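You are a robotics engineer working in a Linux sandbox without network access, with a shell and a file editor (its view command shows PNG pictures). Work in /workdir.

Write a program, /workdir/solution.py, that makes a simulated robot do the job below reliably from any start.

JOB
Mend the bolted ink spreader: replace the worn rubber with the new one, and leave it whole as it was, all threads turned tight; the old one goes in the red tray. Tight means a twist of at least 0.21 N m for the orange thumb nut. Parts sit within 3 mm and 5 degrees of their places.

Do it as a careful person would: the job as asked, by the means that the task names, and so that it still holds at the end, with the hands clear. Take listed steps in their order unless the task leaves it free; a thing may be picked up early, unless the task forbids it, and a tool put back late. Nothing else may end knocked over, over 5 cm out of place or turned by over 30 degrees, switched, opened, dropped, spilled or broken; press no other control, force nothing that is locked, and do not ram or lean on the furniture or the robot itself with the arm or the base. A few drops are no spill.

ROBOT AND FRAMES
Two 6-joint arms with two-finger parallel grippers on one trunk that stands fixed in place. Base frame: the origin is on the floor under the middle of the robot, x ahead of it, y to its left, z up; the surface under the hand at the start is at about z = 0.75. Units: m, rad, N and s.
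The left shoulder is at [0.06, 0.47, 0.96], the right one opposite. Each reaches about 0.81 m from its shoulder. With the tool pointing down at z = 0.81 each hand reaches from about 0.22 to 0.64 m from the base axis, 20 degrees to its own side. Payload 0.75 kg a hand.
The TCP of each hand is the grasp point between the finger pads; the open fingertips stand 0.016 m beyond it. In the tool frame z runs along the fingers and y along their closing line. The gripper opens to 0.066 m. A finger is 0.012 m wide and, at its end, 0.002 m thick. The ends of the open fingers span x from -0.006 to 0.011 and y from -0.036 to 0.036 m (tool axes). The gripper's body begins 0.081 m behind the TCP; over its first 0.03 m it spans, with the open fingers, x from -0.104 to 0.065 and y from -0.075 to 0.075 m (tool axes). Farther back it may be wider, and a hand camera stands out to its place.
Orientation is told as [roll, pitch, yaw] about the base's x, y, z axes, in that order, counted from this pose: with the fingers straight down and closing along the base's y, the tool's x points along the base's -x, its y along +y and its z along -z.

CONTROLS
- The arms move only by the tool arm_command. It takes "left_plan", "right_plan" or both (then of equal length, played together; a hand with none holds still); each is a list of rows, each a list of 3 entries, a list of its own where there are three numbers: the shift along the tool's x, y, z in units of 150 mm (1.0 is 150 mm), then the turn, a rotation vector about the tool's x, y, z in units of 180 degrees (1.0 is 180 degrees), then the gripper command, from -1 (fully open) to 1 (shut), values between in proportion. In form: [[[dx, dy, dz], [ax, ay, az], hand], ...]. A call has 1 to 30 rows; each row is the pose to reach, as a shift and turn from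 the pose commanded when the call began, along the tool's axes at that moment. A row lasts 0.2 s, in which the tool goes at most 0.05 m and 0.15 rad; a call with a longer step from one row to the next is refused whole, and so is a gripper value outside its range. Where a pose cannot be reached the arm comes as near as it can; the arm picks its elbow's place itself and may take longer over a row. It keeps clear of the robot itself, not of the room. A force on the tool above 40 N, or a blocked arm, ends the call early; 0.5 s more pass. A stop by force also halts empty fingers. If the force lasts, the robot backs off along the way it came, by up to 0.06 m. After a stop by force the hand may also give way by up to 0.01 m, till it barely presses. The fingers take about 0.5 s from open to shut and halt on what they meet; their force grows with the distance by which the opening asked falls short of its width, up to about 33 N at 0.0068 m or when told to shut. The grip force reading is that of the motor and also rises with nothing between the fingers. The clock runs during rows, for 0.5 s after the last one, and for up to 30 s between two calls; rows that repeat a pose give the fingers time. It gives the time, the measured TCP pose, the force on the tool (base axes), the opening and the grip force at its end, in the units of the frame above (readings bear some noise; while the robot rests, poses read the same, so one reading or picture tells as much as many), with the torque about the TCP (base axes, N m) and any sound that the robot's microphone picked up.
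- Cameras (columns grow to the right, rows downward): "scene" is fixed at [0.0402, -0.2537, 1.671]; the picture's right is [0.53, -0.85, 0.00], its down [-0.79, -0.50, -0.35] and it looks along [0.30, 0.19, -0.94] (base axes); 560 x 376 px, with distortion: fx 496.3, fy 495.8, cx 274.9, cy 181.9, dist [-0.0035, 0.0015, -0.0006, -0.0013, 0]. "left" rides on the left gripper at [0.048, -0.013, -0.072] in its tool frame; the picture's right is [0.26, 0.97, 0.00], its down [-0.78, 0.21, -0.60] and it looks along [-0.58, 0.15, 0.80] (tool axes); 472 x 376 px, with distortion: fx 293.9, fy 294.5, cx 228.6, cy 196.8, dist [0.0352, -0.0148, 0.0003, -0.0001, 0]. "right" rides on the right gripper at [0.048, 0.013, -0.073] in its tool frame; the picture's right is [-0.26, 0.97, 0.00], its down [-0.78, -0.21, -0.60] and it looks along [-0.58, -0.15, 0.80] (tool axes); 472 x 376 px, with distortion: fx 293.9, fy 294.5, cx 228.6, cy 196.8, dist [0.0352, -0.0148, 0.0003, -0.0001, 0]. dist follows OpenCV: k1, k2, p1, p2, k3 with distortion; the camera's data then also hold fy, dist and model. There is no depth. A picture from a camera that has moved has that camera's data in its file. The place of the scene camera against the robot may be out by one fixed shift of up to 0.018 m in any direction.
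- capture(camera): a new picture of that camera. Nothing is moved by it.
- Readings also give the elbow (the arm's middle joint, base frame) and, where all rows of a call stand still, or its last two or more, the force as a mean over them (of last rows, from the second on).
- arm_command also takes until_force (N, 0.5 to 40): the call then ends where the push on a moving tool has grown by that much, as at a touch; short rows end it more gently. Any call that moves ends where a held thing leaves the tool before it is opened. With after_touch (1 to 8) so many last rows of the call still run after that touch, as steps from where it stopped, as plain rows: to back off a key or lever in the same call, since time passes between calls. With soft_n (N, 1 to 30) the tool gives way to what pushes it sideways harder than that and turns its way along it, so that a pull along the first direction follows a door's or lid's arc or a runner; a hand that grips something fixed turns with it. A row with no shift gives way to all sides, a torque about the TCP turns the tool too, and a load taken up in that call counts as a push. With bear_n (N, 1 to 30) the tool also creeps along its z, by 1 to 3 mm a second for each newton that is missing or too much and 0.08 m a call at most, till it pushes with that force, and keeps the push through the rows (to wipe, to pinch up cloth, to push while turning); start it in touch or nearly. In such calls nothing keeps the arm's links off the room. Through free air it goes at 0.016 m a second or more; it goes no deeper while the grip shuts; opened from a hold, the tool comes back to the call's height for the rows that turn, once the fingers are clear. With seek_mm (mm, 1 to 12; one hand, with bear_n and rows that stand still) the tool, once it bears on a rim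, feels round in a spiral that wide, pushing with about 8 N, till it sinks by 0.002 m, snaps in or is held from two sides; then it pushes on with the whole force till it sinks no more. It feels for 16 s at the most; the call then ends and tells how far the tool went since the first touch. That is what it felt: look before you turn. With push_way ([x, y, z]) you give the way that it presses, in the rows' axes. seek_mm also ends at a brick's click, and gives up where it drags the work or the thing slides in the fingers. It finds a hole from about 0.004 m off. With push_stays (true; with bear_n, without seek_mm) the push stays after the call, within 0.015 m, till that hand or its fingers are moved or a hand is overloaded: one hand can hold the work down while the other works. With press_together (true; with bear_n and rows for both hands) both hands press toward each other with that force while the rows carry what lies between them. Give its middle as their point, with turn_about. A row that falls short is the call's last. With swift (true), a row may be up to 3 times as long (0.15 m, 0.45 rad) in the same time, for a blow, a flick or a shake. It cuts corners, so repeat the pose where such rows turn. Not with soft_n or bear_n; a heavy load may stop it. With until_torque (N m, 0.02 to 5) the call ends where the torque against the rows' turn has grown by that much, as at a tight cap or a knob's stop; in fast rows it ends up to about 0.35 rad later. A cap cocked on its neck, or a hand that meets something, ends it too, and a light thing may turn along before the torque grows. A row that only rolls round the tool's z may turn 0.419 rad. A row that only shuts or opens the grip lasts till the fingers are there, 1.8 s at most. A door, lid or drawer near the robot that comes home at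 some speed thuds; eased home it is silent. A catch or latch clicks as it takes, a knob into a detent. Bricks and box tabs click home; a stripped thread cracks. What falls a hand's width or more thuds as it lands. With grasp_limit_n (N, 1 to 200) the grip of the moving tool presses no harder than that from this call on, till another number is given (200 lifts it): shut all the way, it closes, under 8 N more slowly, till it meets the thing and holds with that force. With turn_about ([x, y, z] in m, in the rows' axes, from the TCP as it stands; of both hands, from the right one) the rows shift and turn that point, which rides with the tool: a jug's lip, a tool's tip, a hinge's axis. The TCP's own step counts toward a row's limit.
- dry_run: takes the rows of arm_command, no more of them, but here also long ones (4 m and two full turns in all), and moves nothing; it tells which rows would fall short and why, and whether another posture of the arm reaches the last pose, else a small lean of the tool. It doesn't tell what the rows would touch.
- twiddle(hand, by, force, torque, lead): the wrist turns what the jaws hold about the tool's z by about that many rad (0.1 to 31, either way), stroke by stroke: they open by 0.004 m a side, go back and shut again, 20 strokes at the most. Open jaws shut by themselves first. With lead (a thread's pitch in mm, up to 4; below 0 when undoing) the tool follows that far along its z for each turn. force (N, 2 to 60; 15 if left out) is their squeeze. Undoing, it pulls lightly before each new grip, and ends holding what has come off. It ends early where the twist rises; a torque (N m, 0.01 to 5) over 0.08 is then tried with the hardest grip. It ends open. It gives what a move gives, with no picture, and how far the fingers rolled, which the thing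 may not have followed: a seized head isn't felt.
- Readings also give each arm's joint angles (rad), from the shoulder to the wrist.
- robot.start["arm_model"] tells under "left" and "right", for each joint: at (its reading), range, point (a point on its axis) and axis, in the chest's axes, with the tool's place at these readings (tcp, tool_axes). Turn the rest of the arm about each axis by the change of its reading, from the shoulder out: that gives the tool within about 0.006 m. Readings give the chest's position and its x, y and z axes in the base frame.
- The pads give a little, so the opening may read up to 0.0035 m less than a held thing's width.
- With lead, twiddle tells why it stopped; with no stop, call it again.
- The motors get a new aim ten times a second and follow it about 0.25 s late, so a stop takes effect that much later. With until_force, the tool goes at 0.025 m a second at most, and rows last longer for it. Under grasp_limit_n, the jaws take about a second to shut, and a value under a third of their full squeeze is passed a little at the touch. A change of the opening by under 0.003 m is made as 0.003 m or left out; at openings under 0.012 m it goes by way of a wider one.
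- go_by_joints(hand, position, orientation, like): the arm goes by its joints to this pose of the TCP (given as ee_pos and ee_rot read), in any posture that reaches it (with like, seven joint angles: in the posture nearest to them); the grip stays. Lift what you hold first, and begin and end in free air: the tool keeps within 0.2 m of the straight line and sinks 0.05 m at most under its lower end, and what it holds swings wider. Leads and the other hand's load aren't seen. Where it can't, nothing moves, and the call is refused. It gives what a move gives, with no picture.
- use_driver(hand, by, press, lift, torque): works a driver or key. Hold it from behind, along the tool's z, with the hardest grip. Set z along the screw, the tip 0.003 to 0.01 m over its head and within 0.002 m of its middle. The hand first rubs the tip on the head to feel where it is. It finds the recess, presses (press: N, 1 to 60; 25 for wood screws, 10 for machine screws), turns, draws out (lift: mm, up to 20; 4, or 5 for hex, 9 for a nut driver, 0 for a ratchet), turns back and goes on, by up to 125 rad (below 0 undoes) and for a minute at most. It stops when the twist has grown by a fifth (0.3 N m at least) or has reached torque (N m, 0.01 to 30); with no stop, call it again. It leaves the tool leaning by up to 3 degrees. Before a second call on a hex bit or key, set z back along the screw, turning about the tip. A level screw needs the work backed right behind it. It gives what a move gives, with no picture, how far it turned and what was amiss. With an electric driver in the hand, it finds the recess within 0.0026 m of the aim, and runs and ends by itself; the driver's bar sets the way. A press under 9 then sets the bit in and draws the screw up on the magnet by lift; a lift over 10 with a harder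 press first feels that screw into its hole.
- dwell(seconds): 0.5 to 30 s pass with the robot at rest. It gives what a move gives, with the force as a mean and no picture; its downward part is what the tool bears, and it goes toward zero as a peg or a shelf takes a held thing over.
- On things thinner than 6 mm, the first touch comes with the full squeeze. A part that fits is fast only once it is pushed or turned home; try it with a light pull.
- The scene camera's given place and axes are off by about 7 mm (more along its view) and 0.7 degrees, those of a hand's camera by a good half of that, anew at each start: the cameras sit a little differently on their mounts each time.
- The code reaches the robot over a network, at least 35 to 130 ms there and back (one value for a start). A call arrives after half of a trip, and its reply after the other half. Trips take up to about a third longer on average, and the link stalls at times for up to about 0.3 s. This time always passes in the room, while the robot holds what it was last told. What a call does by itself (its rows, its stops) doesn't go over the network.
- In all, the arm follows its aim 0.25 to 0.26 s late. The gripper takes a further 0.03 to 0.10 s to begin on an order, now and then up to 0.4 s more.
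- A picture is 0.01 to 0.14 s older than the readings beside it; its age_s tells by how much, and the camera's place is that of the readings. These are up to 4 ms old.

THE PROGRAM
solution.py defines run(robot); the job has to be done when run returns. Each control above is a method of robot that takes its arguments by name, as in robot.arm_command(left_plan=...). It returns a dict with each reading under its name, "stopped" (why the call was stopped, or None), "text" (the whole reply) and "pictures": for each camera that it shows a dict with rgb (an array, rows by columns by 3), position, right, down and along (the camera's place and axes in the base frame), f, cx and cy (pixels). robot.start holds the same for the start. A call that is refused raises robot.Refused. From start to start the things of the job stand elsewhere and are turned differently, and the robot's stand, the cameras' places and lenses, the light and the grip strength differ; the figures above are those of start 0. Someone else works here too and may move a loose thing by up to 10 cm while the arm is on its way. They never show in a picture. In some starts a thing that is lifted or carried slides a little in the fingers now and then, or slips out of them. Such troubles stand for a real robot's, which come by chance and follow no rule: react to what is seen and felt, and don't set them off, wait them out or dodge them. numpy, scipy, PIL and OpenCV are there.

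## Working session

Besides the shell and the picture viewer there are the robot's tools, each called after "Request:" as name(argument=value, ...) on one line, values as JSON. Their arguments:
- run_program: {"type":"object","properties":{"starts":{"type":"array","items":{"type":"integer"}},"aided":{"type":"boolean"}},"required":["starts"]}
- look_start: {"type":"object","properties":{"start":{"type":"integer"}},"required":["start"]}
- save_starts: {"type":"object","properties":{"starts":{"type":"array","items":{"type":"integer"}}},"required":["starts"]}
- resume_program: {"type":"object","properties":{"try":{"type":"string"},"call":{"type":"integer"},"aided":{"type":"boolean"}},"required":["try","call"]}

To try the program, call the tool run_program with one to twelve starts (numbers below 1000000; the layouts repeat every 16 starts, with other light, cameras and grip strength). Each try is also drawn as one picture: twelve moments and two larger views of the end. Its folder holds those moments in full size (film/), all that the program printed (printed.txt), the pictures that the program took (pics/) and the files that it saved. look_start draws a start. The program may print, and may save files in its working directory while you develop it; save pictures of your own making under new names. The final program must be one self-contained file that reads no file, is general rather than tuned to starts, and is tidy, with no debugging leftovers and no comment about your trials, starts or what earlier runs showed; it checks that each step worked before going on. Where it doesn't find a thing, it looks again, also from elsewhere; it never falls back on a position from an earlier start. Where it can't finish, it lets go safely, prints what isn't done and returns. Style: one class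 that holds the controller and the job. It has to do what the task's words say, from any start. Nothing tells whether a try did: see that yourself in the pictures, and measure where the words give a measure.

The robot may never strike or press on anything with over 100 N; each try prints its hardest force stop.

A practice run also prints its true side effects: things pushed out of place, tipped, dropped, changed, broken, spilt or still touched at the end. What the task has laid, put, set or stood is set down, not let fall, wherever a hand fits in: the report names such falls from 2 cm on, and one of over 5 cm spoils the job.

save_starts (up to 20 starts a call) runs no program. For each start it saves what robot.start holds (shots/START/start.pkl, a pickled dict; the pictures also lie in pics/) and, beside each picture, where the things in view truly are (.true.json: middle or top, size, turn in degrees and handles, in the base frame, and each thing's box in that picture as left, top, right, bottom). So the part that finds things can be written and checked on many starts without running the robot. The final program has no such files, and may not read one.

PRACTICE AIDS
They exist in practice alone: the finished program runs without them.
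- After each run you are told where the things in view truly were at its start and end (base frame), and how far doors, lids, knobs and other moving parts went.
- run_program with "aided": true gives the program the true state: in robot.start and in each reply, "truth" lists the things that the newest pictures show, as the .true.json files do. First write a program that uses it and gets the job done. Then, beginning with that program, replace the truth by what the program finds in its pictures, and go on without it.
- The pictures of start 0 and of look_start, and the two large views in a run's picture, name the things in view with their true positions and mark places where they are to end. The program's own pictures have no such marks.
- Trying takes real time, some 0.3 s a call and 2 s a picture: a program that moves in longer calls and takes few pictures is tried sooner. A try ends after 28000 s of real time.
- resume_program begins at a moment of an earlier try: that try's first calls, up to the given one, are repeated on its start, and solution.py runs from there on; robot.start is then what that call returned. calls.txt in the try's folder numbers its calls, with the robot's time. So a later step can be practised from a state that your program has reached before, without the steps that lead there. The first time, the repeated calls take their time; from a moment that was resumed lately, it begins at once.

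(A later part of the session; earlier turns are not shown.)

View /workdir/v/sc0.png

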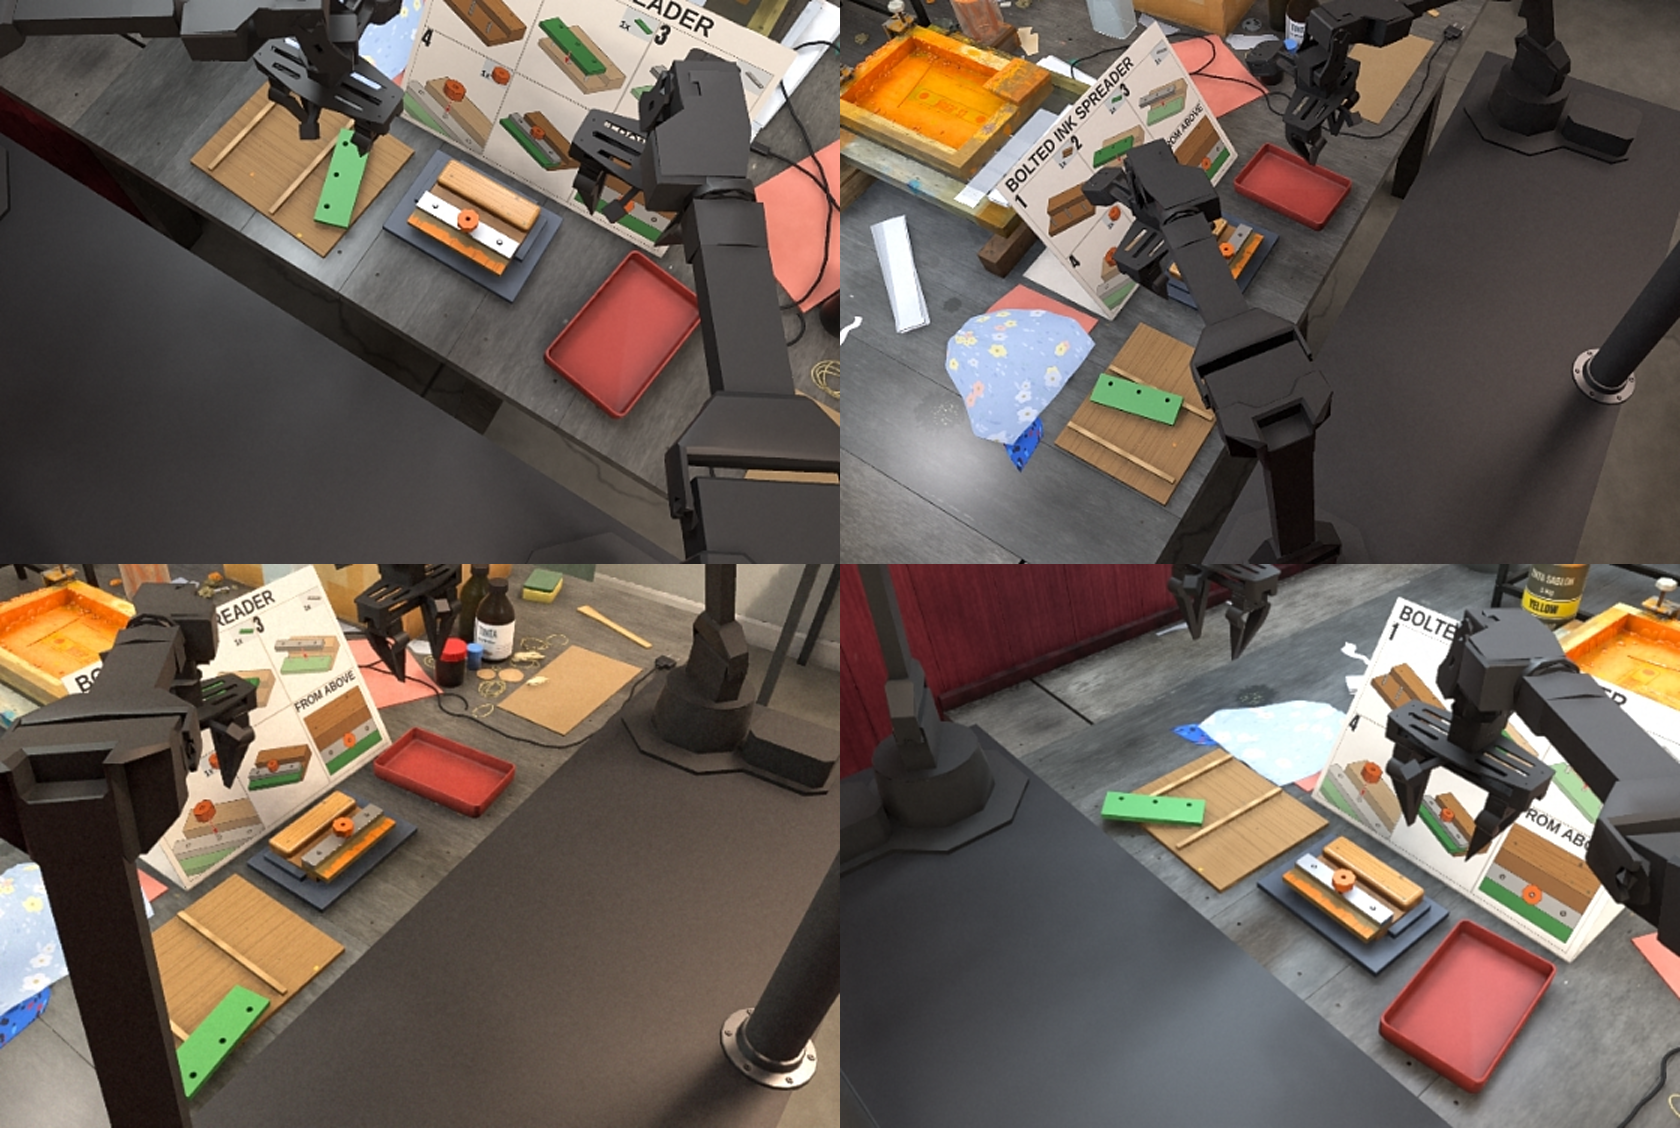

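View /workdir/v/sc1.png

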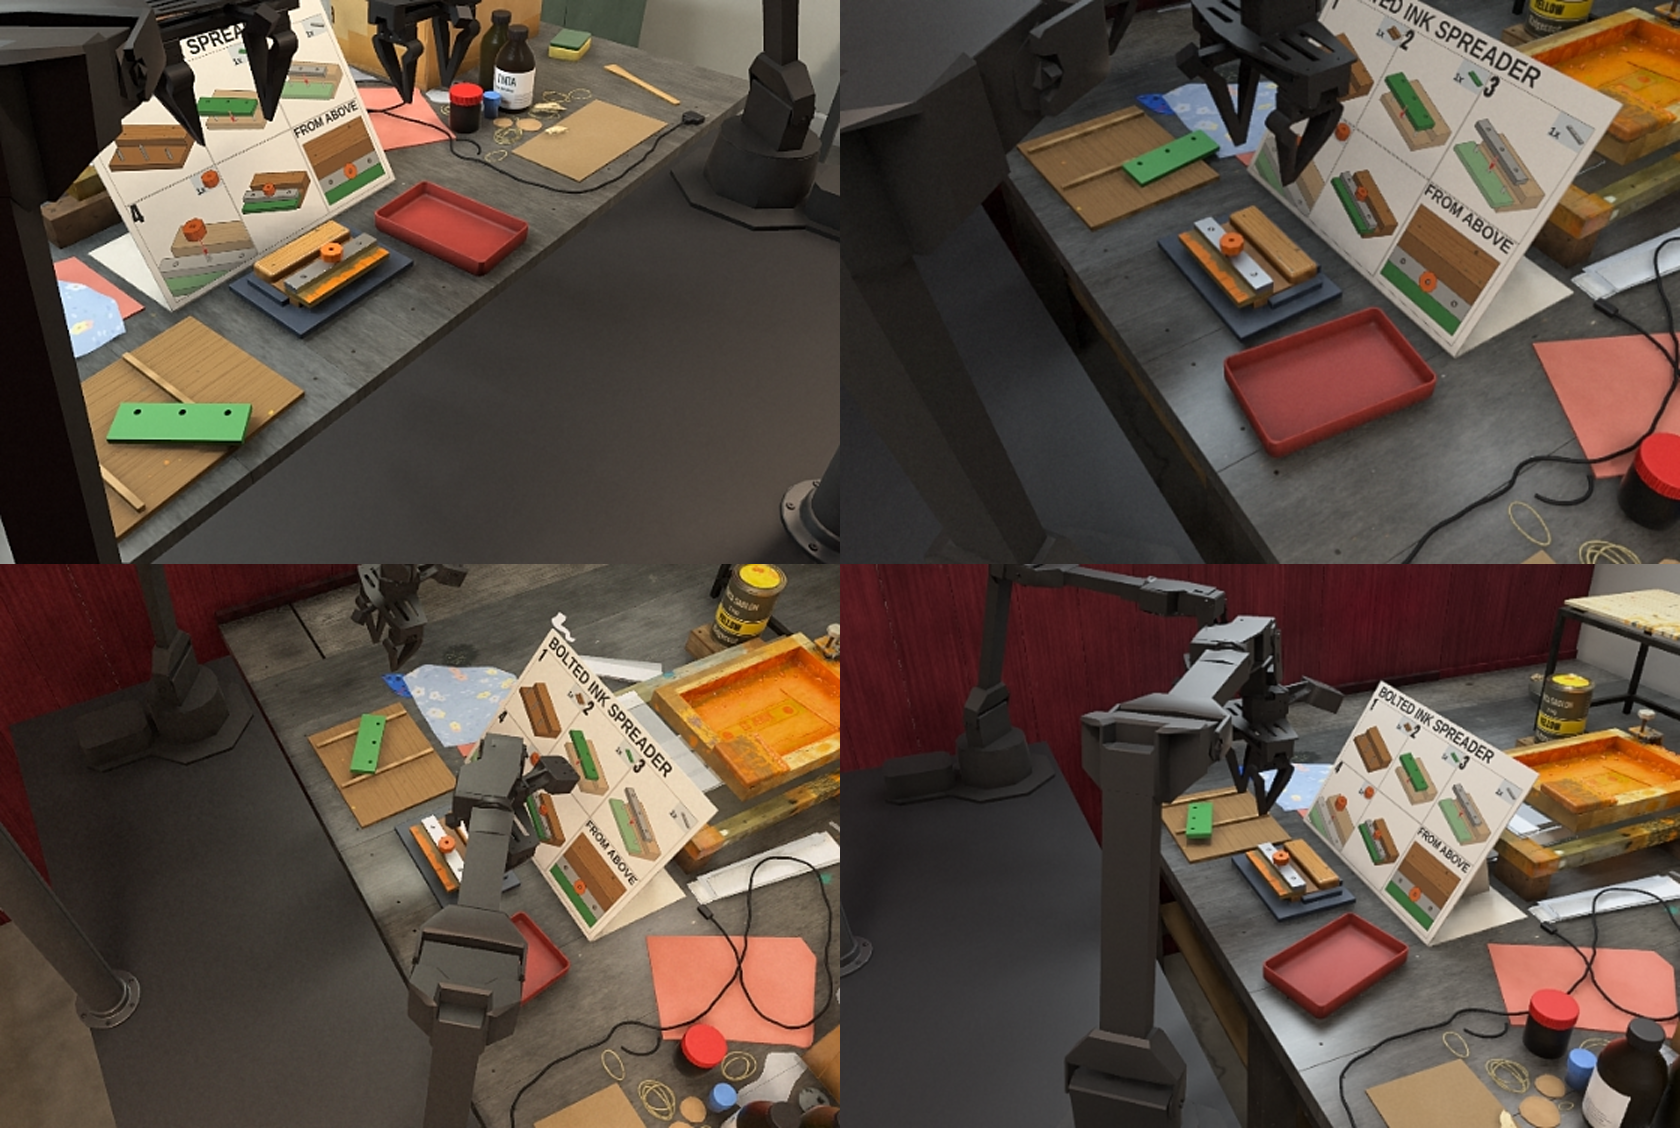

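View /workdir/v/sc2.png

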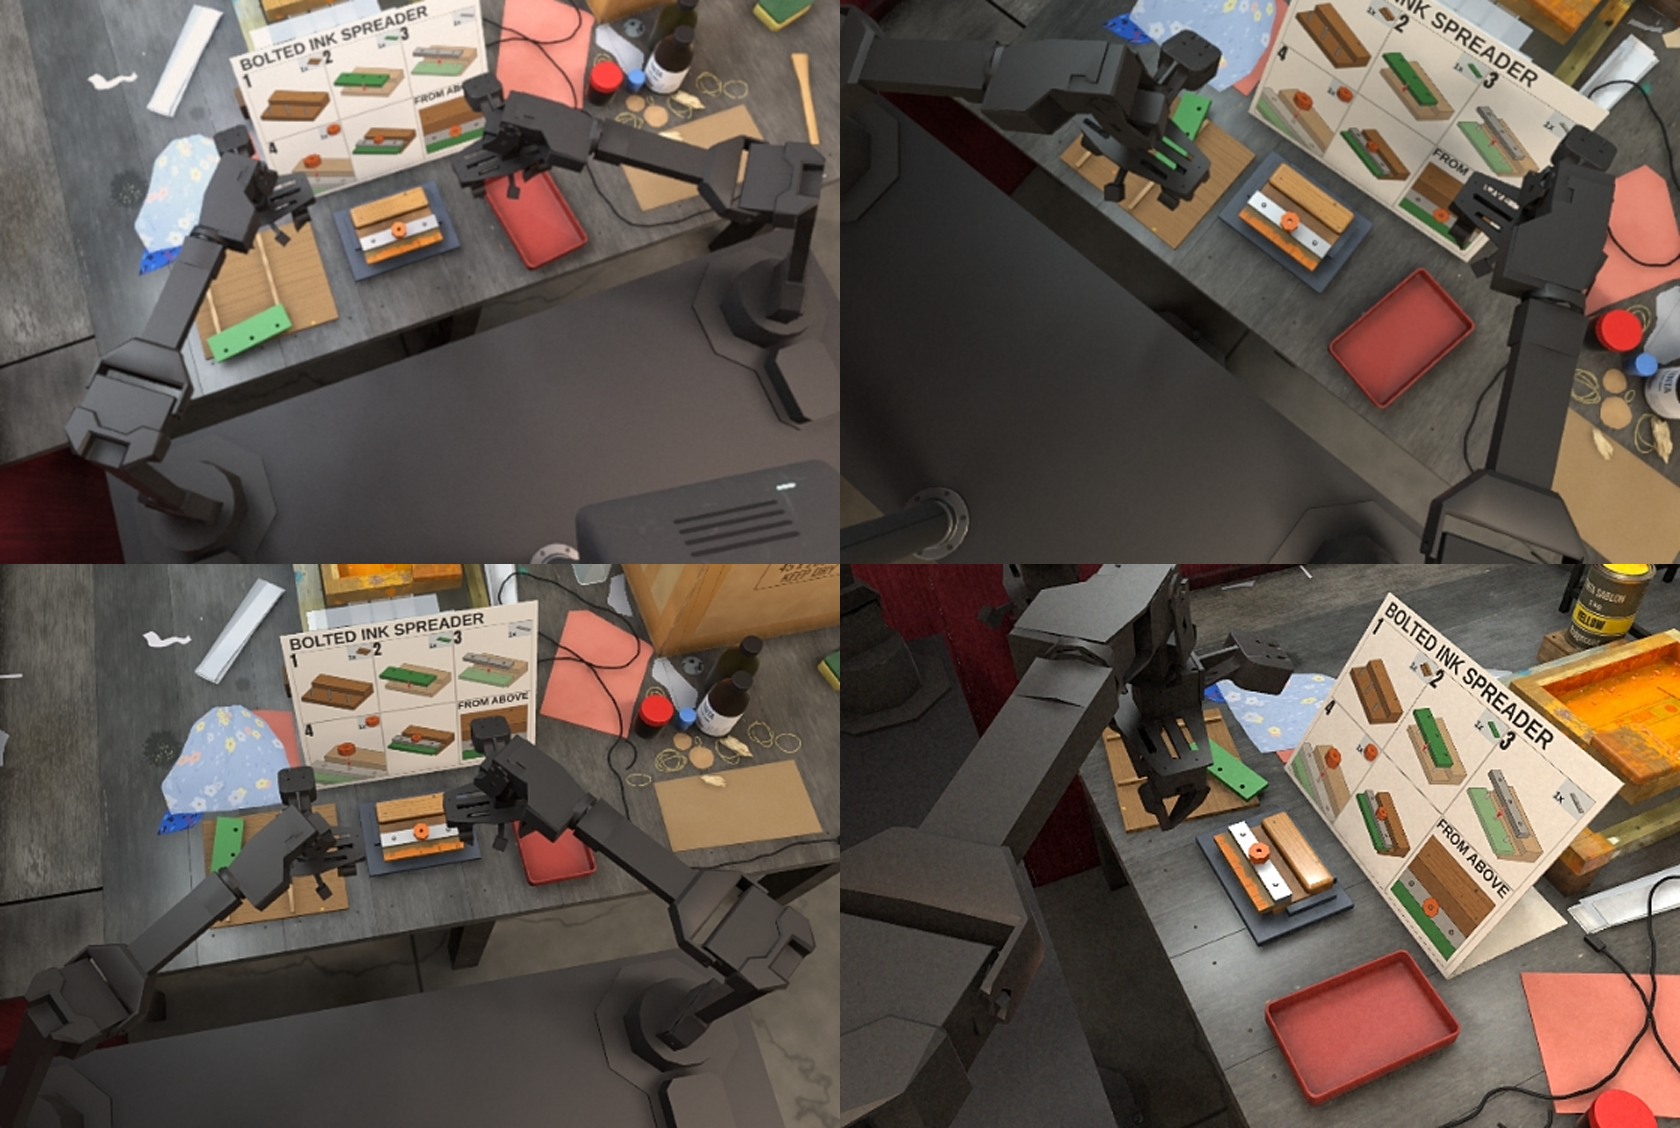

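View /workdir/v/sc3.png

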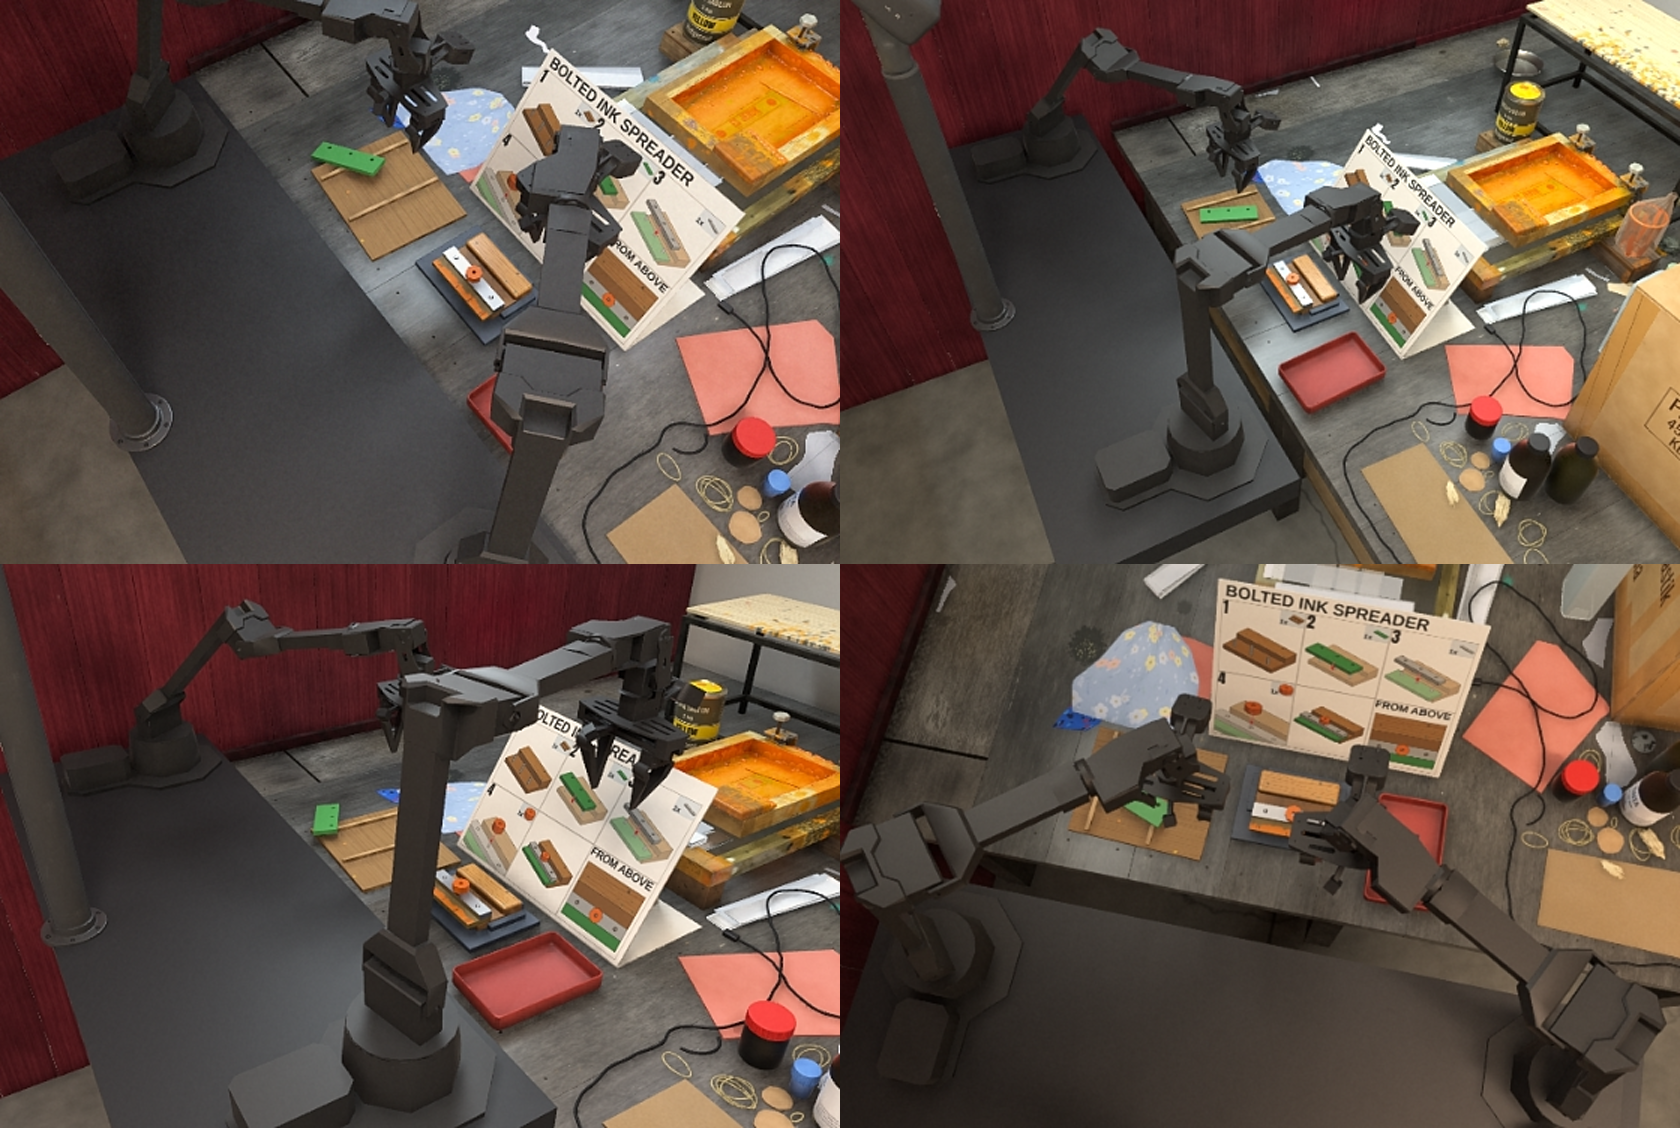

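```bash
cd /workdir; python3 -c "
import json,pickle
for i in range(16):
    T={}
    for c in ['scene','left','right']:
        for t in json.load(open(f'shots/{i}/pics/000_{c}.true.json'))['things']:
            if 'centre' in t: T[t['name']]=t
    d=pickle.load(open(f'shots/{i}/start.pkl','rb'))
    print('==',i,d['left_ee_pos'],d['right_ee_pos'],d['pictures']['scene']['position'], d['chest position'])
    for n,t in T.items():
        if 'size' in t: print('  ',n,t['centre'],t['size'],t.get('yaw'),t.get('tilt'),t.get('foot_top_z'))
" > truth.txt; grep -E "==|rubber \[|clamp|nut|tray|board|spreader" truth.txt
```

```text
== 0 [0.3498, 0.0374, 0.9763] [0.405, -0.2755, 1.0061] [ 0.0402 -0.2537  1.671 ] [-0.0002, -0.0001, 0.9598]
   new rubber [0.386, 0.071, 0.768] [0.14, 0.046, 0.009] 19.0 5 [0.759, 0.777]
   clamp bar [0.405, -0.11, 0.789] [0.14, 0.024, 0.01] -90.0 0 [0.784, 0.794]
   orange thumb nut [0.405, -0.11, 0.802] [0.028, 0.028, 0.016] -90.0 0 [0.794, 0.81]
   worn rubber [0.394, -0.11, 0.779] [0.14, 0.046, 0.009] -90.0 0 [0.775, 0.784]
   spares board [0.387, 0.143, 0.758] [0.24, 0.2, 0.017] -95.0 0 [0.75, 0.767]
   red tray [0.395, -0.35, 0.764] [0.12, 0.19, 0.028] -100.0 0 [0.75, 0.778]
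   spreader handle [0.436, -0.11, 0.783] [0.14, 0.09, 0.041] -90.0 0 [0.763, 0.804]
   spreader jig [0.425, -0.11, 0.762] [0.2, 0.14, 0.025] -90.0 0 [0.75, 0.775]
   spreader leaflet [0.612, -0.134, 0.883] [0.42, 0.193, 0.265] -90.0 0 [0.75, 1.015]
== 1 [0.3515, 0.2246, 1.0298] [0.2842, -0.052, 1.046] [-0.0326  0.6665  1.859 ] [0.0002, 0.0002, 0.9599]
   new rubber [0.403, 0.328, 0.768] [0.14, 0.046, 0.009] -170.0 8 [0.759, 0.777]
   clamp bar [0.405, 0.04, 0.789] [0.14, 0.024, 0.01] -90.0 0 [0.784, 0.794]
   orange thumb nut [0.405, 0.04, 0.802] [0.028, 0.028, 0.016] -90.0 0 [0.794, 0.81]
   worn rubber [0.394, 0.04, 0.779] [0.14, 0.046, 0.009] -90.0 0 [0.775, 0.784]
   spares board [0.379, 0.325, 0.758] [0.24, 0.2, 0.017] -90.0 0 [0.75, 0.767]
   spreader handle [0.436, 0.04, 0.783] [0.14, 0.09, 0.041] -90.0 0 [0.763, 0.804]
   red tray [0.385, -0.17, 0.764] [0.12, 0.19, 0.028] -94.0 0 [0.75, 0.778]
   spreader jig [0.425, 0.04, 0.762] [0.2, 0.14, 0.025] -90.0 0 [0.75, 0.775]
   spreader leaflet [0.617, 0.011, 0.883] [0.42, 0.193, 0.265] -91.0 0 [0.75, 1.015]
== 2 [0.3792, 0.1727, 0.9778] [0.329, -0.1273, 1.0104] [-0.1907  0.5336  1.4959] [0.0001, -0.0, 0.9602]
   new rubber [0.263, 0.303, 0.77] [0.14, 0.046, 0.009] 101.0 5 [0.759, 0.782]
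   clamp bar [0.355, -0.01, 0.789] [0.14, 0.024, 0.01] -90.0 0 [0.784, 0.794]
   orange thumb nut [0.355, -0.01, 0.802] [0.028, 0.028, 0.016] -90.0 0 [0.794, 0.81]
   worn rubber [0.344, -0.01, 0.779] [0.14, 0.046, 0.009] -90.0 0 [0.775, 0.784]
   spares board [0.346, 0.233, 0.758] [0.24, 0.2, 0.017] -91.0 0 [0.75, 0.767]
   red tray [0.352, -0.236, 0.764] [0.12, 0.19, 0.028] -86.0 0 [0.75, 0.778]
   spreader handle [0.386, -0.01, 0.783] [0.14, 0.09, 0.041] -90.0 0 [0.763, 0.804]
   spreader jig [0.375, -0.01, 0.762] [0.2, 0.14, 0.025] -90.0 0 [0.75, 0.775]
   spreader leaflet [0.566, -0.042, 0.883] [0.42, 0.193, 0.265] -91.0 0 [0.75, 1.015]
== 3 [0.3764, 0.2844, 1.0236] [0.3414, -0.0875, 0.9776] [-0.1761 -0.3786  1.4666] [-0.0001, -0.0001, 0.9599]
   new rubber [0.293, 0.338, 0.769] [0.14, 0.046, 0.009] -47.0 5 [0.759, 0.779]
   clamp bar [0.355, 0.04, 0.789] [0.14, 0.024, 0.01] -90.0 0 [0.784, 0.794]
   orange thumb nut [0.355, 0.04, 0.802] [0.028, 0.028, 0.016] -90.0 0 [0.794, 0.81]
   worn rubber [0.344, 0.04, 0.779] [0.14, 0.046, 0.009] -90.0 0 [0.775, 0.784]
   red tray [0.35, -0.154, 0.764] [0.12, 0.19, 0.028] -82.0 0 [0.75, 0.778]
   spreader handle [0.386, 0.04, 0.783] [0.14, 0.09, 0.041] -90.0 0 [0.763, 0.804]
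   spreader jig [0.375, 0.04, 0.762] [0.2, 0.14, 0.025] -90.0 0 [0.75, 0.775]
   spares board [0.366, 0.281, 0.758] [0.24, 0.2, 0.017] -91.0 0 [0.75, 0.767]
   spreader leaflet [0.585, 0.01, 0.883] [0.42, 0.193, 0.265] -90.0 0 [0.75, 1.015]
== 4 [0.3161, 0.1569, 1.0862] [0.3358, -0.1065, 1.0257] [-0.1874  0.4971  1.3838] [-0.0, 0.0001, 0.9601]
   new rubber [0.337, 0.268, 0.769] [0.14, 0.046, 0.009] -141.0 6 [0.759, 0.78]
   clamp bar [0.405, -0.01, 0.789] [0.14, 0.024, 0.01] -90.0 0 [0.784, 0.794]
   orange thumb nut [0.405, -0.01, 0.802] [0.028, 0.028, 0.016] -90.0 0 [0.794, 0.81]
   worn rubber [0.394, -0.01, 0.779] [0.14, 0.046, 0.009] -90.0 0 [0.775, 0.784]
   spreader handle [0.436, -0.01, 0.783] [0.14, 0.09, 0.041] -90.0 0 [0.763, 0.804]
   red tray [0.369, -0.204, 0.764] [0.12, 0.19, 0.028] -87.0 0 [0.75, 0.778]
   spreader jig [0.425, -0.01, 0.762] [0.2, 0.14, 0.025] -90.0 0 [0.75, 0.775]
   spreader leaflet [0.615, -0.044, 0.883] [0.42, 0.193, 0.265] -88.0 0 [0.75, 1.015]
   spares board [0.38, 0.27, 0.758] [0.24, 0.2, 0.017] -87.0 0 [0.75, 0.767]
== 5 [0.3448, 0.0723, 1.0116] [0.3418, -0.2802, 1.0486] [ 0.0554 -0.6954  1.3717] [-0.0001, -0.0001, 0.9597]
   new rubber [0.456, 0.138, 0.768] [0.14, 0.046, 0.009] 10.0 10 [0.759, 0.776]
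   clamp bar [0.405, -0.11, 0.789] [0.14, 0.024, 0.01] -90.0 0 [0.784, 0.794]
   orange thumb nut [0.405, -0.11, 0.802] [0.028, 0.028, 0.016] -90.0 0 [0.794, 0.81]
   worn rubber [0.394, -0.11, 0.779] [0.14, 0.046, 0.009] -90.0 0 [0.775, 0.784]
   spares board [0.391, 0.188, 0.758] [0.24, 0.2, 0.017] -87.0 0 [0.75, 0.767]
   red tray [0.401, -0.307, 0.764] [0.12, 0.19, 0.028] -98.0 0 [0.75, 0.778]
   spreader handle [0.436, -0.11, 0.783] [0.14, 0.09, 0.041] -90.0 0 [0.763, 0.804]
   spreader jig [0.425, -0.11, 0.762] [0.2, 0.14, 0.025] -90.0 0 [0.75, 0.775]
   spreader leaflet [0.635, -0.14, 0.883] [0.42, 0.193, 0.265] -90.0 0 [0.75, 1.015]
== 6 [0.3469, 0.2325, 1.0722] [0.3388, -0.0954, 0.9771] [-0.0252 -0.5819  1.8683] [-0.0001, -0.0001, 0.9601]
   new rubber [0.343, 0.328, 0.771] [0.14, 0.046, 0.009] -124.0 0 [0.767, 0.776]
   clamp bar [0.355, 0.04, 0.789] [0.14, 0.024, 0.01] -90.0 0 [0.784, 0.794]
   orange thumb nut [0.355, 0.04, 0.802] [0.028, 0.028, 0.016] -90.0 0 [0.794, 0.81]
   worn rubber [0.344, 0.04, 0.779] [0.14, 0.046, 0.009] -90.0 0 [0.775, 0.784]
   red tray [0.33, -0.185, 0.764] [0.12, 0.19, 0.028] -81.0 0 [0.75, 0.778]
   spreader handle [0.386, 0.04, 0.783] [0.14, 0.09, 0.041] -90.0 0 [0.763, 0.804]
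   spreader jig [0.375, 0.04, 0.762] [0.2, 0.14, 0.025] -90.0 0 [0.75, 0.775]
   spreader leaflet [0.585, 0.01, 0.883] [0.42, 0.193, 0.265] -90.0 0 [0.75, 1.015]
   spares board [0.352, 0.289, 0.758] [0.24, 0.2, 0.017] -88.0 0 [0.75, 0.767]
== 7 [0.3776, 0.1761, 0.9984] [0.325, -0.1371, 1.0405] [-0.0357 -0.9189  1.4902] [0.0, -0.0, 0.9599]
   new rubber [0.396, 0.272, 0.77] [0.14, 0.046, 0.009] 68.0 5 [0.759, 0.781]
   clamp bar [0.455, 0.04, 0.789] [0.14, 0.024, 0.01] -90.0 0 [0.784, 0.794]
   orange thumb nut [0.455, 0.04, 0.802] [0.028, 0.028, 0.016] -90.0 0 [0.794, 0.81]
   worn rubber [0.444, 0.04, 0.779] [0.14, 0.046, 0.009] -90.0 0 [0.775, 0.784]
   spares board [0.436, 0.278, 0.758] [0.24, 0.2, 0.017] -91.0 0 [0.75, 0.767]
   spreader handle [0.486, 0.04, 0.783] [0.14, 0.09, 0.041] -90.0 0 [0.763, 0.804]
   spreader jig [0.475, 0.04, 0.762] [0.2, 0.14, 0.025] -90.0 0 [0.75, 0.775]
   red tray [0.436, -0.19, 0.764] [0.12, 0.19, 0.028] -72.0 0 [0.75, 0.778]
   spreader leaflet [0.685, 0.01, 0.883] [0.42, 0.193, 0.265] -90.0 0 [0.75, 1.015]
== 8 [0.3836, 0.2413, 1.0139] [0.3365, -0.1054, 1.0304] [-0.1002  0.1748  2.0606] [-0.0, -0.0, 0.9599]
   new rubber [0.323, 0.341, 0.771] [0.14, 0.046, 0.009] 98.0 0 [0.767, 0.776]
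   clamp bar [0.405, 0.04, 0.789] [0.14, 0.024, 0.01] -90.0 0 [0.784, 0.794]
   orange thumb nut [0.405, 0.04, 0.802] [0.028, 0.028, 0.016] -90.0 0 [0.794, 0.81]
   worn rubber [0.394, 0.04, 0.779] [0.14, 0.046, 0.009] -90.0 0 [0.775, 0.784]
   spares board [0.405, 0.306, 0.758] [0.24, 0.2, 0.017] -91.0 0 [0.75, 0.767]
   red tray [0.37, -0.206, 0.764] [0.12, 0.19, 0.028] -83.0 0 [0.75, 0.778]
   spreader handle [0.436, 0.04, 0.783] [0.14, 0.09, 0.041] -90.0 0 [0.763, 0.804]
   spreader jig [0.425, 0.04, 0.762] [0.2, 0.14, 0.025] -90.0 0 [0.75, 0.775]
   spreader leaflet [0.635, 0.01, 0.883] [0.42, 0.193, 0.265] -90.0 0 [0.75, 1.015]
== 9 [0.2878, 0.0126, 1.0421] [0.4537, -0.3433, 1.0154] [ 0.1555 -0.2357  1.71  ] [0.0, 0.0, 0.96]
   new rubber [0.424, 0.117, 0.77] [0.14, 0.046, 0.009] -163.0 9 [0.759, 0.781]
   clamp bar [0.405, -0.11, 0.789] [0.14, 0.024, 0.01] -90.0 0 [0.784, 0.794]
   orange thumb nut [0.405, -0.11, 0.802] [0.028, 0.028, 0.016] -90.0 0 [0.794, 0.81]
   worn rubber [0.394, -0.11, 0.779] [0.14, 0.046, 0.009] -90.0 0 [0.775, 0.784]
   red tray [0.376, -0.343, 0.764] [0.12, 0.19, 0.028] -102.0 0 [0.75, 0.778]
   spreader leaflet [0.626, -0.146, 0.883] [0.42, 0.193, 0.265] -89.0 0 [0.75, 1.015]
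   spares board [0.375, 0.127, 0.758] [0.24, 0.2, 0.017] -91.0 0 [0.75, 0.767]
   spreader handle [0.436, -0.11, 0.783] [0.14, 0.09, 0.041] -90.0 0 [0.763, 0.804]
   spreader jig [0.425, -0.11, 0.762] [0.2, 0.14, 0.025] -90.0 0 [0.75, 0.775]
== 10 [0.3512, 0.0274, 0.9972] [0.343, -0.2386, 1.0449] [-0.0283 -0.0435  2.0417] [-0.0, 0.0, 0.9599]
   new rubber [0.483, 0.18, 0.771] [0.14, 0.046, 0.009] 169.0 13 [0.759, 0.783]
   clamp bar [0.455, -0.16, 0.789] [0.14, 0.024, 0.01] -90.0 0 [0.784, 0.794]
   orange thumb nut [0.455, -0.16, 0.802] [0.028, 0.028, 0.016] -90.0 0 [0.794, 0.81]
   worn rubber [0.444, -0.16, 0.779] [0.14, 0.046, 0.009] -90.0 0 [0.775, 0.784]
   spares board [0.457, 0.102, 0.758] [0.24, 0.2, 0.017] -91.0 0 [0.75, 0.767]
   spreader handle [0.486, -0.16, 0.783] [0.14, 0.09, 0.041] -90.0 0 [0.763, 0.804]
   spreader jig [0.475, -0.16, 0.762] [0.2, 0.14, 0.025] -90.0 0 [0.75, 0.775]
   red tray [0.435, -0.389, 0.764] [0.12, 0.19, 0.028] -89.0 0 [0.75, 0.778]
   spreader leaflet [0.685, -0.19, 0.883] [0.42, 0.193, 0.265] -90.0 0 [0.75, 1.015]
== 11 [0.2799, 0.0714, 1.0605] [0.3122, -0.1659, 1.0587] [ 0.1706 -0.5982  1.5082] [0.0001, -0.0, 0.9601]
   new rubber [0.5, 0.145, 0.77] [0.14, 0.046, 0.009] 110.0 5 [0.759, 0.781]
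   clamp bar [0.455, -0.06, 0.789] [0.14, 0.024, 0.01] -90.0 0 [0.784, 0.794]
   orange thumb nut [0.455, -0.06, 0.802] [0.028, 0.028, 0.016] -90.0 0 [0.794, 0.81]
   worn rubber [0.444, -0.06, 0.779] [0.14, 0.046, 0.009] -90.0 0 [0.775, 0.784]
   spreader handle [0.486, -0.06, 0.783] [0.14, 0.09, 0.041] -90.0 0 [0.763, 0.804]
   spreader jig [0.475, -0.06, 0.762] [0.2, 0.14, 0.025] -90.0 0 [0.75, 0.775]
   spares board [0.44, 0.198, 0.758] [0.24, 0.2, 0.017] -99.0 0 [0.75, 0.767]
   red tray [0.461, -0.309, 0.764] [0.12, 0.19, 0.028] -92.0 0 [0.75, 0.778]
   spreader leaflet [0.685, -0.09, 0.883] [0.42, 0.193, 0.265] -90.0 0 [0.75, 1.015]
== 12 [0.3348, 0.1125, 1.0131] [0.369, -0.1942, 1.0289] [-0.1307 -0.5628  1.9001] [-0.0001, -0.0, 0.9599]
   new rubber [0.334, 0.3, 0.769] [0.14, 0.046, 0.009] -63.0 12 [0.75, 0.789]
   clamp bar [0.355, -0.06, 0.789] [0.14, 0.024, 0.01] -90.0 0 [0.784, 0.794]
   orange thumb nut [0.355, -0.06, 0.802] [0.028, 0.028, 0.016] -90.0 0 [0.794, 0.81]
   worn rubber [0.344, -0.06, 0.779] [0.14, 0.046, 0.009] -90.0 0 [0.775, 0.784]
   spares board [0.356, 0.199, 0.758] [0.24, 0.2, 0.017] -94.0 0 [0.75, 0.767]
   red tray [0.315, -0.275, 0.764] [0.12, 0.19, 0.028] -88.0 0 [0.75, 0.778]
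   spreader handle [0.386, -0.06, 0.783] [0.14, 0.09, 0.041] -90.0 0 [0.763, 0.804]
   spreader jig [0.375, -0.06, 0.762] [0.2, 0.14, 0.025] -90.0 0 [0.75, 0.775]
   spreader leaflet [0.585, -0.09, 0.883] [0.42, 0.193, 0.265] -90.0 0 [0.75, 1.015]
== 13 [0.3509, 0.0247, 0.9768] [0.3971, -0.3855, 1.0096] [-0.1836 -1.1438  2.0281] [0.0001, 0.0001, 0.96]
   new rubber [0.388, 0.134, 0.763] [0.14, 0.046, 0.009] -21.0 0 [0.759, 0.768]
   clamp bar [0.405, -0.16, 0.789] [0.14, 0.024, 0.01] -90.0 0 [0.784, 0.794]
   orange thumb nut [0.405, -0.16, 0.802] [0.028, 0.028, 0.016] -90.0 0 [0.794, 0.81]
   worn rubber [0.394, -0.16, 0.779] [0.14, 0.046, 0.009] -90.0 0 [0.775, 0.784]
   spares board [0.39, 0.103, 0.758] [0.24, 0.2, 0.017] -94.0 0 [0.75, 0.767]
   red tray [0.372, -0.39, 0.764] [0.12, 0.19, 0.028] -87.0 0 [0.75, 0.778]
   spreader handle [0.436, -0.16, 0.783] [0.14, 0.09, 0.041] -90.0 0 [0.763, 0.804]
   spreader jig [0.425, -0.16, 0.762] [0.2, 0.14, 0.025] -90.0 0 [0.75, 0.775]
   spreader leaflet [0.618, -0.211, 0.883] [0.42, 0.193, 0.265] -90.0 0 [0.75, 1.015]
== 14 [0.3517, 0.0089, 0.9763] [0.4413, -0.379, 1.0572] [-0.2644 -0.9873  1.5197] [-0.0, 0.0001, 0.9599]
   new rubber [0.294, 0.218, 0.765] [0.14, 0.046, 0.009] -118.0 9 [0.75, 0.781]
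   clamp bar [0.355, -0.16, 0.789] [0.14, 0.024, 0.01] -90.0 0 [0.784, 0.794]
   orange thumb nut [0.355, -0.16, 0.802] [0.028, 0.028, 0.016] -90.0 0 [0.794, 0.81]
   worn rubber [0.344, -0.16, 0.779] [0.14, 0.046, 0.009] -90.0 0 [0.775, 0.784]
   spares board [0.349, 0.087, 0.758] [0.24, 0.2, 0.017] -93.0 0 [0.75, 0.767]
   spreader handle [0.386, -0.16, 0.783] [0.14, 0.09, 0.041] -90.0 0 [0.763, 0.804]
   spreader jig [0.375, -0.16, 0.762] [0.2, 0.14, 0.025] -90.0 0 [0.75, 0.775]
   spreader leaflet [0.57, -0.189, 0.883] [0.42, 0.193, 0.265] -89.0 0 [0.75, 1.015]
   red tray [0.337, -0.359, 0.764] [0.12, 0.19, 0.028] -92.0 0 [0.75, 0.778]
== 15 [0.3218, 0.144, 1.0049] [0.2709, -0.098, 1.0792] [ 0.009  -0.0253  2.0509] [-0.0, -0.0002, 0.9599]
   new rubber [0.391, 0.273, 0.771] [0.14, 0.046, 0.009] -111.0 0 [0.767, 0.776]
   clamp bar [0.405, -0.01, 0.789] [0.14, 0.024, 0.01] -90.0 0 [0.784, 0.794]
   orange thumb nut [0.405, -0.01, 0.802] [0.028, 0.028, 0.016] -90.0 0 [0.794, 0.81]
   worn rubber [0.394, -0.01, 0.779] [0.14, 0.046, 0.009] -90.0 0 [0.775, 0.784]
   spares board [0.41, 0.25, 0.758] [0.24, 0.2, 0.017] -92.0 0 [0.75, 0.767]
   spreader handle [0.436, -0.01, 0.783] [0.14, 0.09, 0.041] -90.0 0 [0.763, 0.804]
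   spreader jig [0.425, -0.01, 0.762] [0.2, 0.14, 0.025] -90.0 0 [0.75, 0.775]
   red tray [0.389, -0.212, 0.764] [0.12, 0.19, 0.028] -89.0 0 [0.75, 0.778]
   spreader leaflet [0.635, -0.04, 0.883] [0.42, 0.193, 0.265] -90.0 0 [0.75, 1.015]
```

```bash
cd /workdir; python3 -c "
import pickle, cv2, numpy as np
for g in range(2):
    rows=[]
    for i in range(8*g,8*g+8,2):
        r=[]
        for j in (i,i+1):
            p=pickle.load(open(f'shots/{j}/start.pkl','rb'))['pictures']
            r+= [np.array(p['left']['rgb']),np.array(p['right']['rgb'])]
        rows.append(np.hstack(r))
    cv2.imwrite(f'v/h{g}.png',np.vstack(rows)[...,::-1])
for j in range(16):
    p=pickle.load(open(f'shots/{j}/start.pkl','rb'))['pictures']
    print(j,[(c,p[c]['rgb'].shape,p[c]['f'],p[c]['cx'],p[c]['cy'],p[c]['dist'][:2]) for c in ('left','right')])
"; grep -vE "rubber \[|clamp|nut|tray|board|spreader" truth.txt | head -80
```

```text
0 [('left', (376, 472, 3), 293.9, 228.6, 196.8, array([ 0.0352, -0.0148])), ('right', (376, 472, 3), 293.9, 228.6, 196.8, array([ 0.0352, -0.0148]))]
1 [('left', (376, 472, 3), 293.9, 228.6, 196.8, array([ 0.0352, -0.0148])), ('right', (376, 472, 3), 293.9, 228.6, 196.8, array([ 0.0352, -0.0148]))]
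2 [('left', (376, 472, 3), 293.9, 228.6, 196.8, array([ 0.0352, -0.0148])), ('right', (376, 472, 3), 293.9, 228.6, 196.8, array([ 0.0352, -0.0148]))]
3 [('left', (376, 472, 3), 293.9, 228.6, 196.8, array([ 0.0352, -0.0148])), ('right', (376, 472, 3), 293.9, 228.6, 196.8, array([ 0.0352, -0.0148]))]
4 [('left', (376, 472, 3), 293.9, 228.6, 196.8, array([ 0.0352, -0.0148])), ('right', (376, 472, 3), 293.9, 228.6, 196.8, array([ 0.0352, -0.0148]))]
5 [('left', (376, 472, 3), 293.9, 228.6, 196.8, array([ 0.0352, -0.0148])), ('right', (376, 472, 3), 293.9, 228.6, 196.8, array([ 0.0352, -0.0148]))]
6 [('left', (376, 472, 3), 293.9, 228.6, 196.8, array([ 0.0352, -0.0148])), ('right', (376, 472, 3), 293.9, 228.6, 196.8, array([ 0.0352, -0.0148]))]
7 [('left', (376, 472, 3), 293.9, 228.6, 196.8, array([ 0.0352, -0.0148])), ('right', (376, 472, 3), 293.9, 228.6, 196.8, array([ 0.0352, -0.0148]))]
8 [('left', (376, 472, 3), 293.9, 228.6, 196.8, array([ 0.0352, -0.0148])), ('right', (376, 472, 3), 293.9, 228.6, 196.8, array([ 0.0352, -0.0148]))]
9 [('left', (376, 472, 3), 293.9, 228.6, 196.8, array([ 0.0352, -0.0148])), ('right', (376, 472, 3), 293.9, 228.6, 196.8, array([ 0.0352, -0.0148]))]
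10 [('left', (376, 472, 3), 293.9, 228.6, 196.8, array([ 0.0352, -0.0148])), ('right', (376, 472, 3), 293.9, 228.6, 196.8, array([ 0.0352, -0.0148]))]
11 [('left', (376, 472, 3), 293.9, 228.6, 196.8, array([ 0.0352, -0.0148])), ('right', (376, 472, 3), 293.9, 228.6, 196.8, array([ 0.0352, -0.0148]))]
12 [('left', (376, 472, 3), 293.9, 228.6, 196.8, array([ 0.0352, -0.0148])), ('right', (376, 472, 3), 293.9, 228.6, 196.8, array([ 0.0352, -0.0148]))]
13 [('left', (376, 472, 3), 293.9, 228.6, 196.8, array([ 0.0352, -0.0148])), ('right', (376, 472, 3), 293.9, 228.6, 196.8, array([ 0.0352, -0.0148]))]
14 [('left', (376, 472, 3), 293.9, 228.6, 196.8, array([ 0.0352, -0.0148])), ('right', (376, 472, 3), 293.9, 228.6, 196.8, array([ 0.0352, -0.0148]))]
15 [('left', (376, 472, 3), 293.9, 228.6, 196.8, array([ 0.0352, -0.0148])), ('right', (376, 472, 3), 293.9, 228.6, 196.8, array([ 0.0352, -0.0148]))]
== 0 [0.3498, 0.0374, 0.9763] [0.405, -0.2755, 1.0061] [ 0.0402 -0.2537  1.671 ] [-0.0002, -0.0001, 0.9598]
   rubber band [0.458, -0.531, 0.751] [0.046, 0.025, 0.002] -90.0 0 [0.75, 0.752]
   jar lid [0.564, -0.576, 0.813] [0.057, 0.057, 0.016] -90.0 0 [0.805, 0.821]
   pigment jar [0.564, -0.576, 0.784] [0.056, 0.056, 0.068] -90.0 0 [0.75, 0.818]
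== 1 [0.3515, 0.2246, 1.0298] [0.2842, -0.052, 1.046] [-0.0326  0.6665  1.859 ] [0.0002, 0.0002, 0.9599]
== 2 [0.3792, 0.1727, 0.9778] [0.329, -0.1273, 1.0104] [-0.1907  0.5336  1.4959] [0.0001, -0.0, 0.9602]
   rubber band [0.409, -0.431, 0.751] [0.046, 0.025, 0.002] -90.0 0 [0.75, 0.752]
   jar lid [0.514, -0.476, 0.813] [0.057, 0.057, 0.016] -90.0 0 [0.805, 0.821]
== 3 [0.3764, 0.2844, 1.0236] [0.3414, -0.0875, 0.9776] [-0.1761 -0.3786  1.4666] [-0.0001, -0.0001, 0.9599]
   rubber band [0.409, -0.381, 0.751] [0.046, 0.025, 0.002] -90.0 0 [0.75, 0.752]
   pigment jar [0.514, -0.426, 0.784] [0.056, 0.056, 0.068] -90.0 0 [0.75, 0.818]
== 4 [0.3161, 0.1569, 1.0862] [0.3358, -0.1065, 1.0257] [-0.1874  0.4971  1.3838] [-0.0, 0.0001, 0.9601]
== 5 [0.3448, 0.0723, 1.0116] [0.3418, -0.2802, 1.0486] [ 0.0554 -0.6954  1.3717] [-0.0001, -0.0001, 0.9597]
   rubber band [0.459, -0.531, 0.751] [0.046, 0.025, 0.002] -90.0 0 [0.75, 0.752]
   jar lid [0.564, -0.576, 0.813] [0.057, 0.057, 0.016] -90.0 0 [0.805, 0.821]
== 6 [0.3469, 0.2325, 1.0722] [0.3388, -0.0954, 0.9771] [-0.0252 -0.5819  1.8683] [-0.0001, -0.0001, 0.9601]
   rubber band [0.409, -0.381, 0.751] [0.046, 0.025, 0.002] -90.0 0 [0.75, 0.752]
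   jar lid [0.514, -0.426, 0.813] [0.057, 0.057, 0.016] -90.0 0 [0.805, 0.821]
== 7 [0.3776, 0.1761, 0.9984] [0.325, -0.1371, 1.0405] [-0.0357 -0.9189  1.4902] [0.0, -0.0, 0.9599]
   rubber band [0.508, -0.381, 0.751] [0.046, 0.025, 0.002] -90.0 0 [0.75, 0.752]
== 8 [0.3836, 0.2413, 1.0139] [0.3365, -0.1054, 1.0304] [-0.1002  0.1748  2.0606] [-0.0, -0.0, 0.9599]
   rubber band [0.458, -0.381, 0.751] [0.046, 0.025, 0.002] -90.0 0 [0.75, 0.752]
   jar lid [0.564, -0.426, 0.813] [0.057, 0.057, 0.016] -90.0 0 [0.805, 0.821]
== 9 [0.2878, 0.0126, 1.0421] [0.4537, -0.3433, 1.0154] [ 0.1555 -0.2357  1.71  ] [0.0, 0.0, 0.96]
   rubber band [0.488, -0.599, 0.751] [0.058, 0.042, 0.002] -90.0 0 [0.75, 0.752]
   jar lid [0.564, -0.576, 0.813] [0.057, 0.057, 0.016] -90.0 0 [0.805, 0.821]
   pigment jar [0.564, -0.576, 0.784] [0.056, 0.056, 0.068] -90.0 0 [0.75, 0.818]
== 10 [0.3512, 0.0274, 0.9972] [0.343, -0.2386, 1.0449] [-0.0283 -0.0435  2.0417] [-0.0, 0.0, 0.9599]
== 11 [0.2799, 0.0714, 1.0605] [0.3122, -0.1659, 1.0587] [ 0.1706 -0.5982  1.5082] [0.0001, -0.0, 0.9601]
== 12 [0.3348, 0.1125, 1.0131] [0.369, -0.1942, 1.0289] [-0.1307 -0.5628  1.9001] [-0.0001, -0.0, 0.9599]
   rubber band [0.409, -0.481, 0.751] [0.046, 0.025, 0.002] -90.0 0 [0.75, 0.752]
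   jar lid [0.514, -0.526, 0.813] [0.057, 0.057, 0.016] -90.0 0 [0.805, 0.821]
   pigment jar [0.514, -0.526, 0.784] [0.056, 0.056, 0.068] -90.0 0 [0.75, 0.818]
== 13 [0.3509, 0.0247, 0.9768] [0.3971, -0.3855, 1.0096] [-0.1836 -1.1438  2.0281] [0.0001, 0.0001, 0.96]
   rubber band [0.459, -0.581, 0.751] [0.046, 0.025, 0.002] -90.0 0 [0.75, 0.752]
   jar lid [0.564, -0.626, 0.813] [0.057, 0.057, 0.016] -90.0 0 [0.805, 0.821]
   pigment jar [0.564, -0.626, 0.784] [0.056, 0.056, 0.068] -90.0 0 [0.75, 0.818]
== 14 [0.3517, 0.0089, 0.9763] [0.4413, -0.379, 1.0572] [-0.2644 -0.9873  1.5197] [-0.0, 0.0001, 0.9599]
   jar lid [0.514, -0.626, 0.813] [0.057, 0.057, 0.016] -90.0 0 [0.805, 0.821]
   rubber band [0.408, -0.581, 0.751] [0.046, 0.025, 0.002] -90.0 0 [0.75, 0.752]
== 15 [0.3218, 0.144, 1.0049] [0.2709, -0.098, 1.0792] [ 0.009  -0.0253  2.0509] [-0.0, -0.0002, 0.9599]
```

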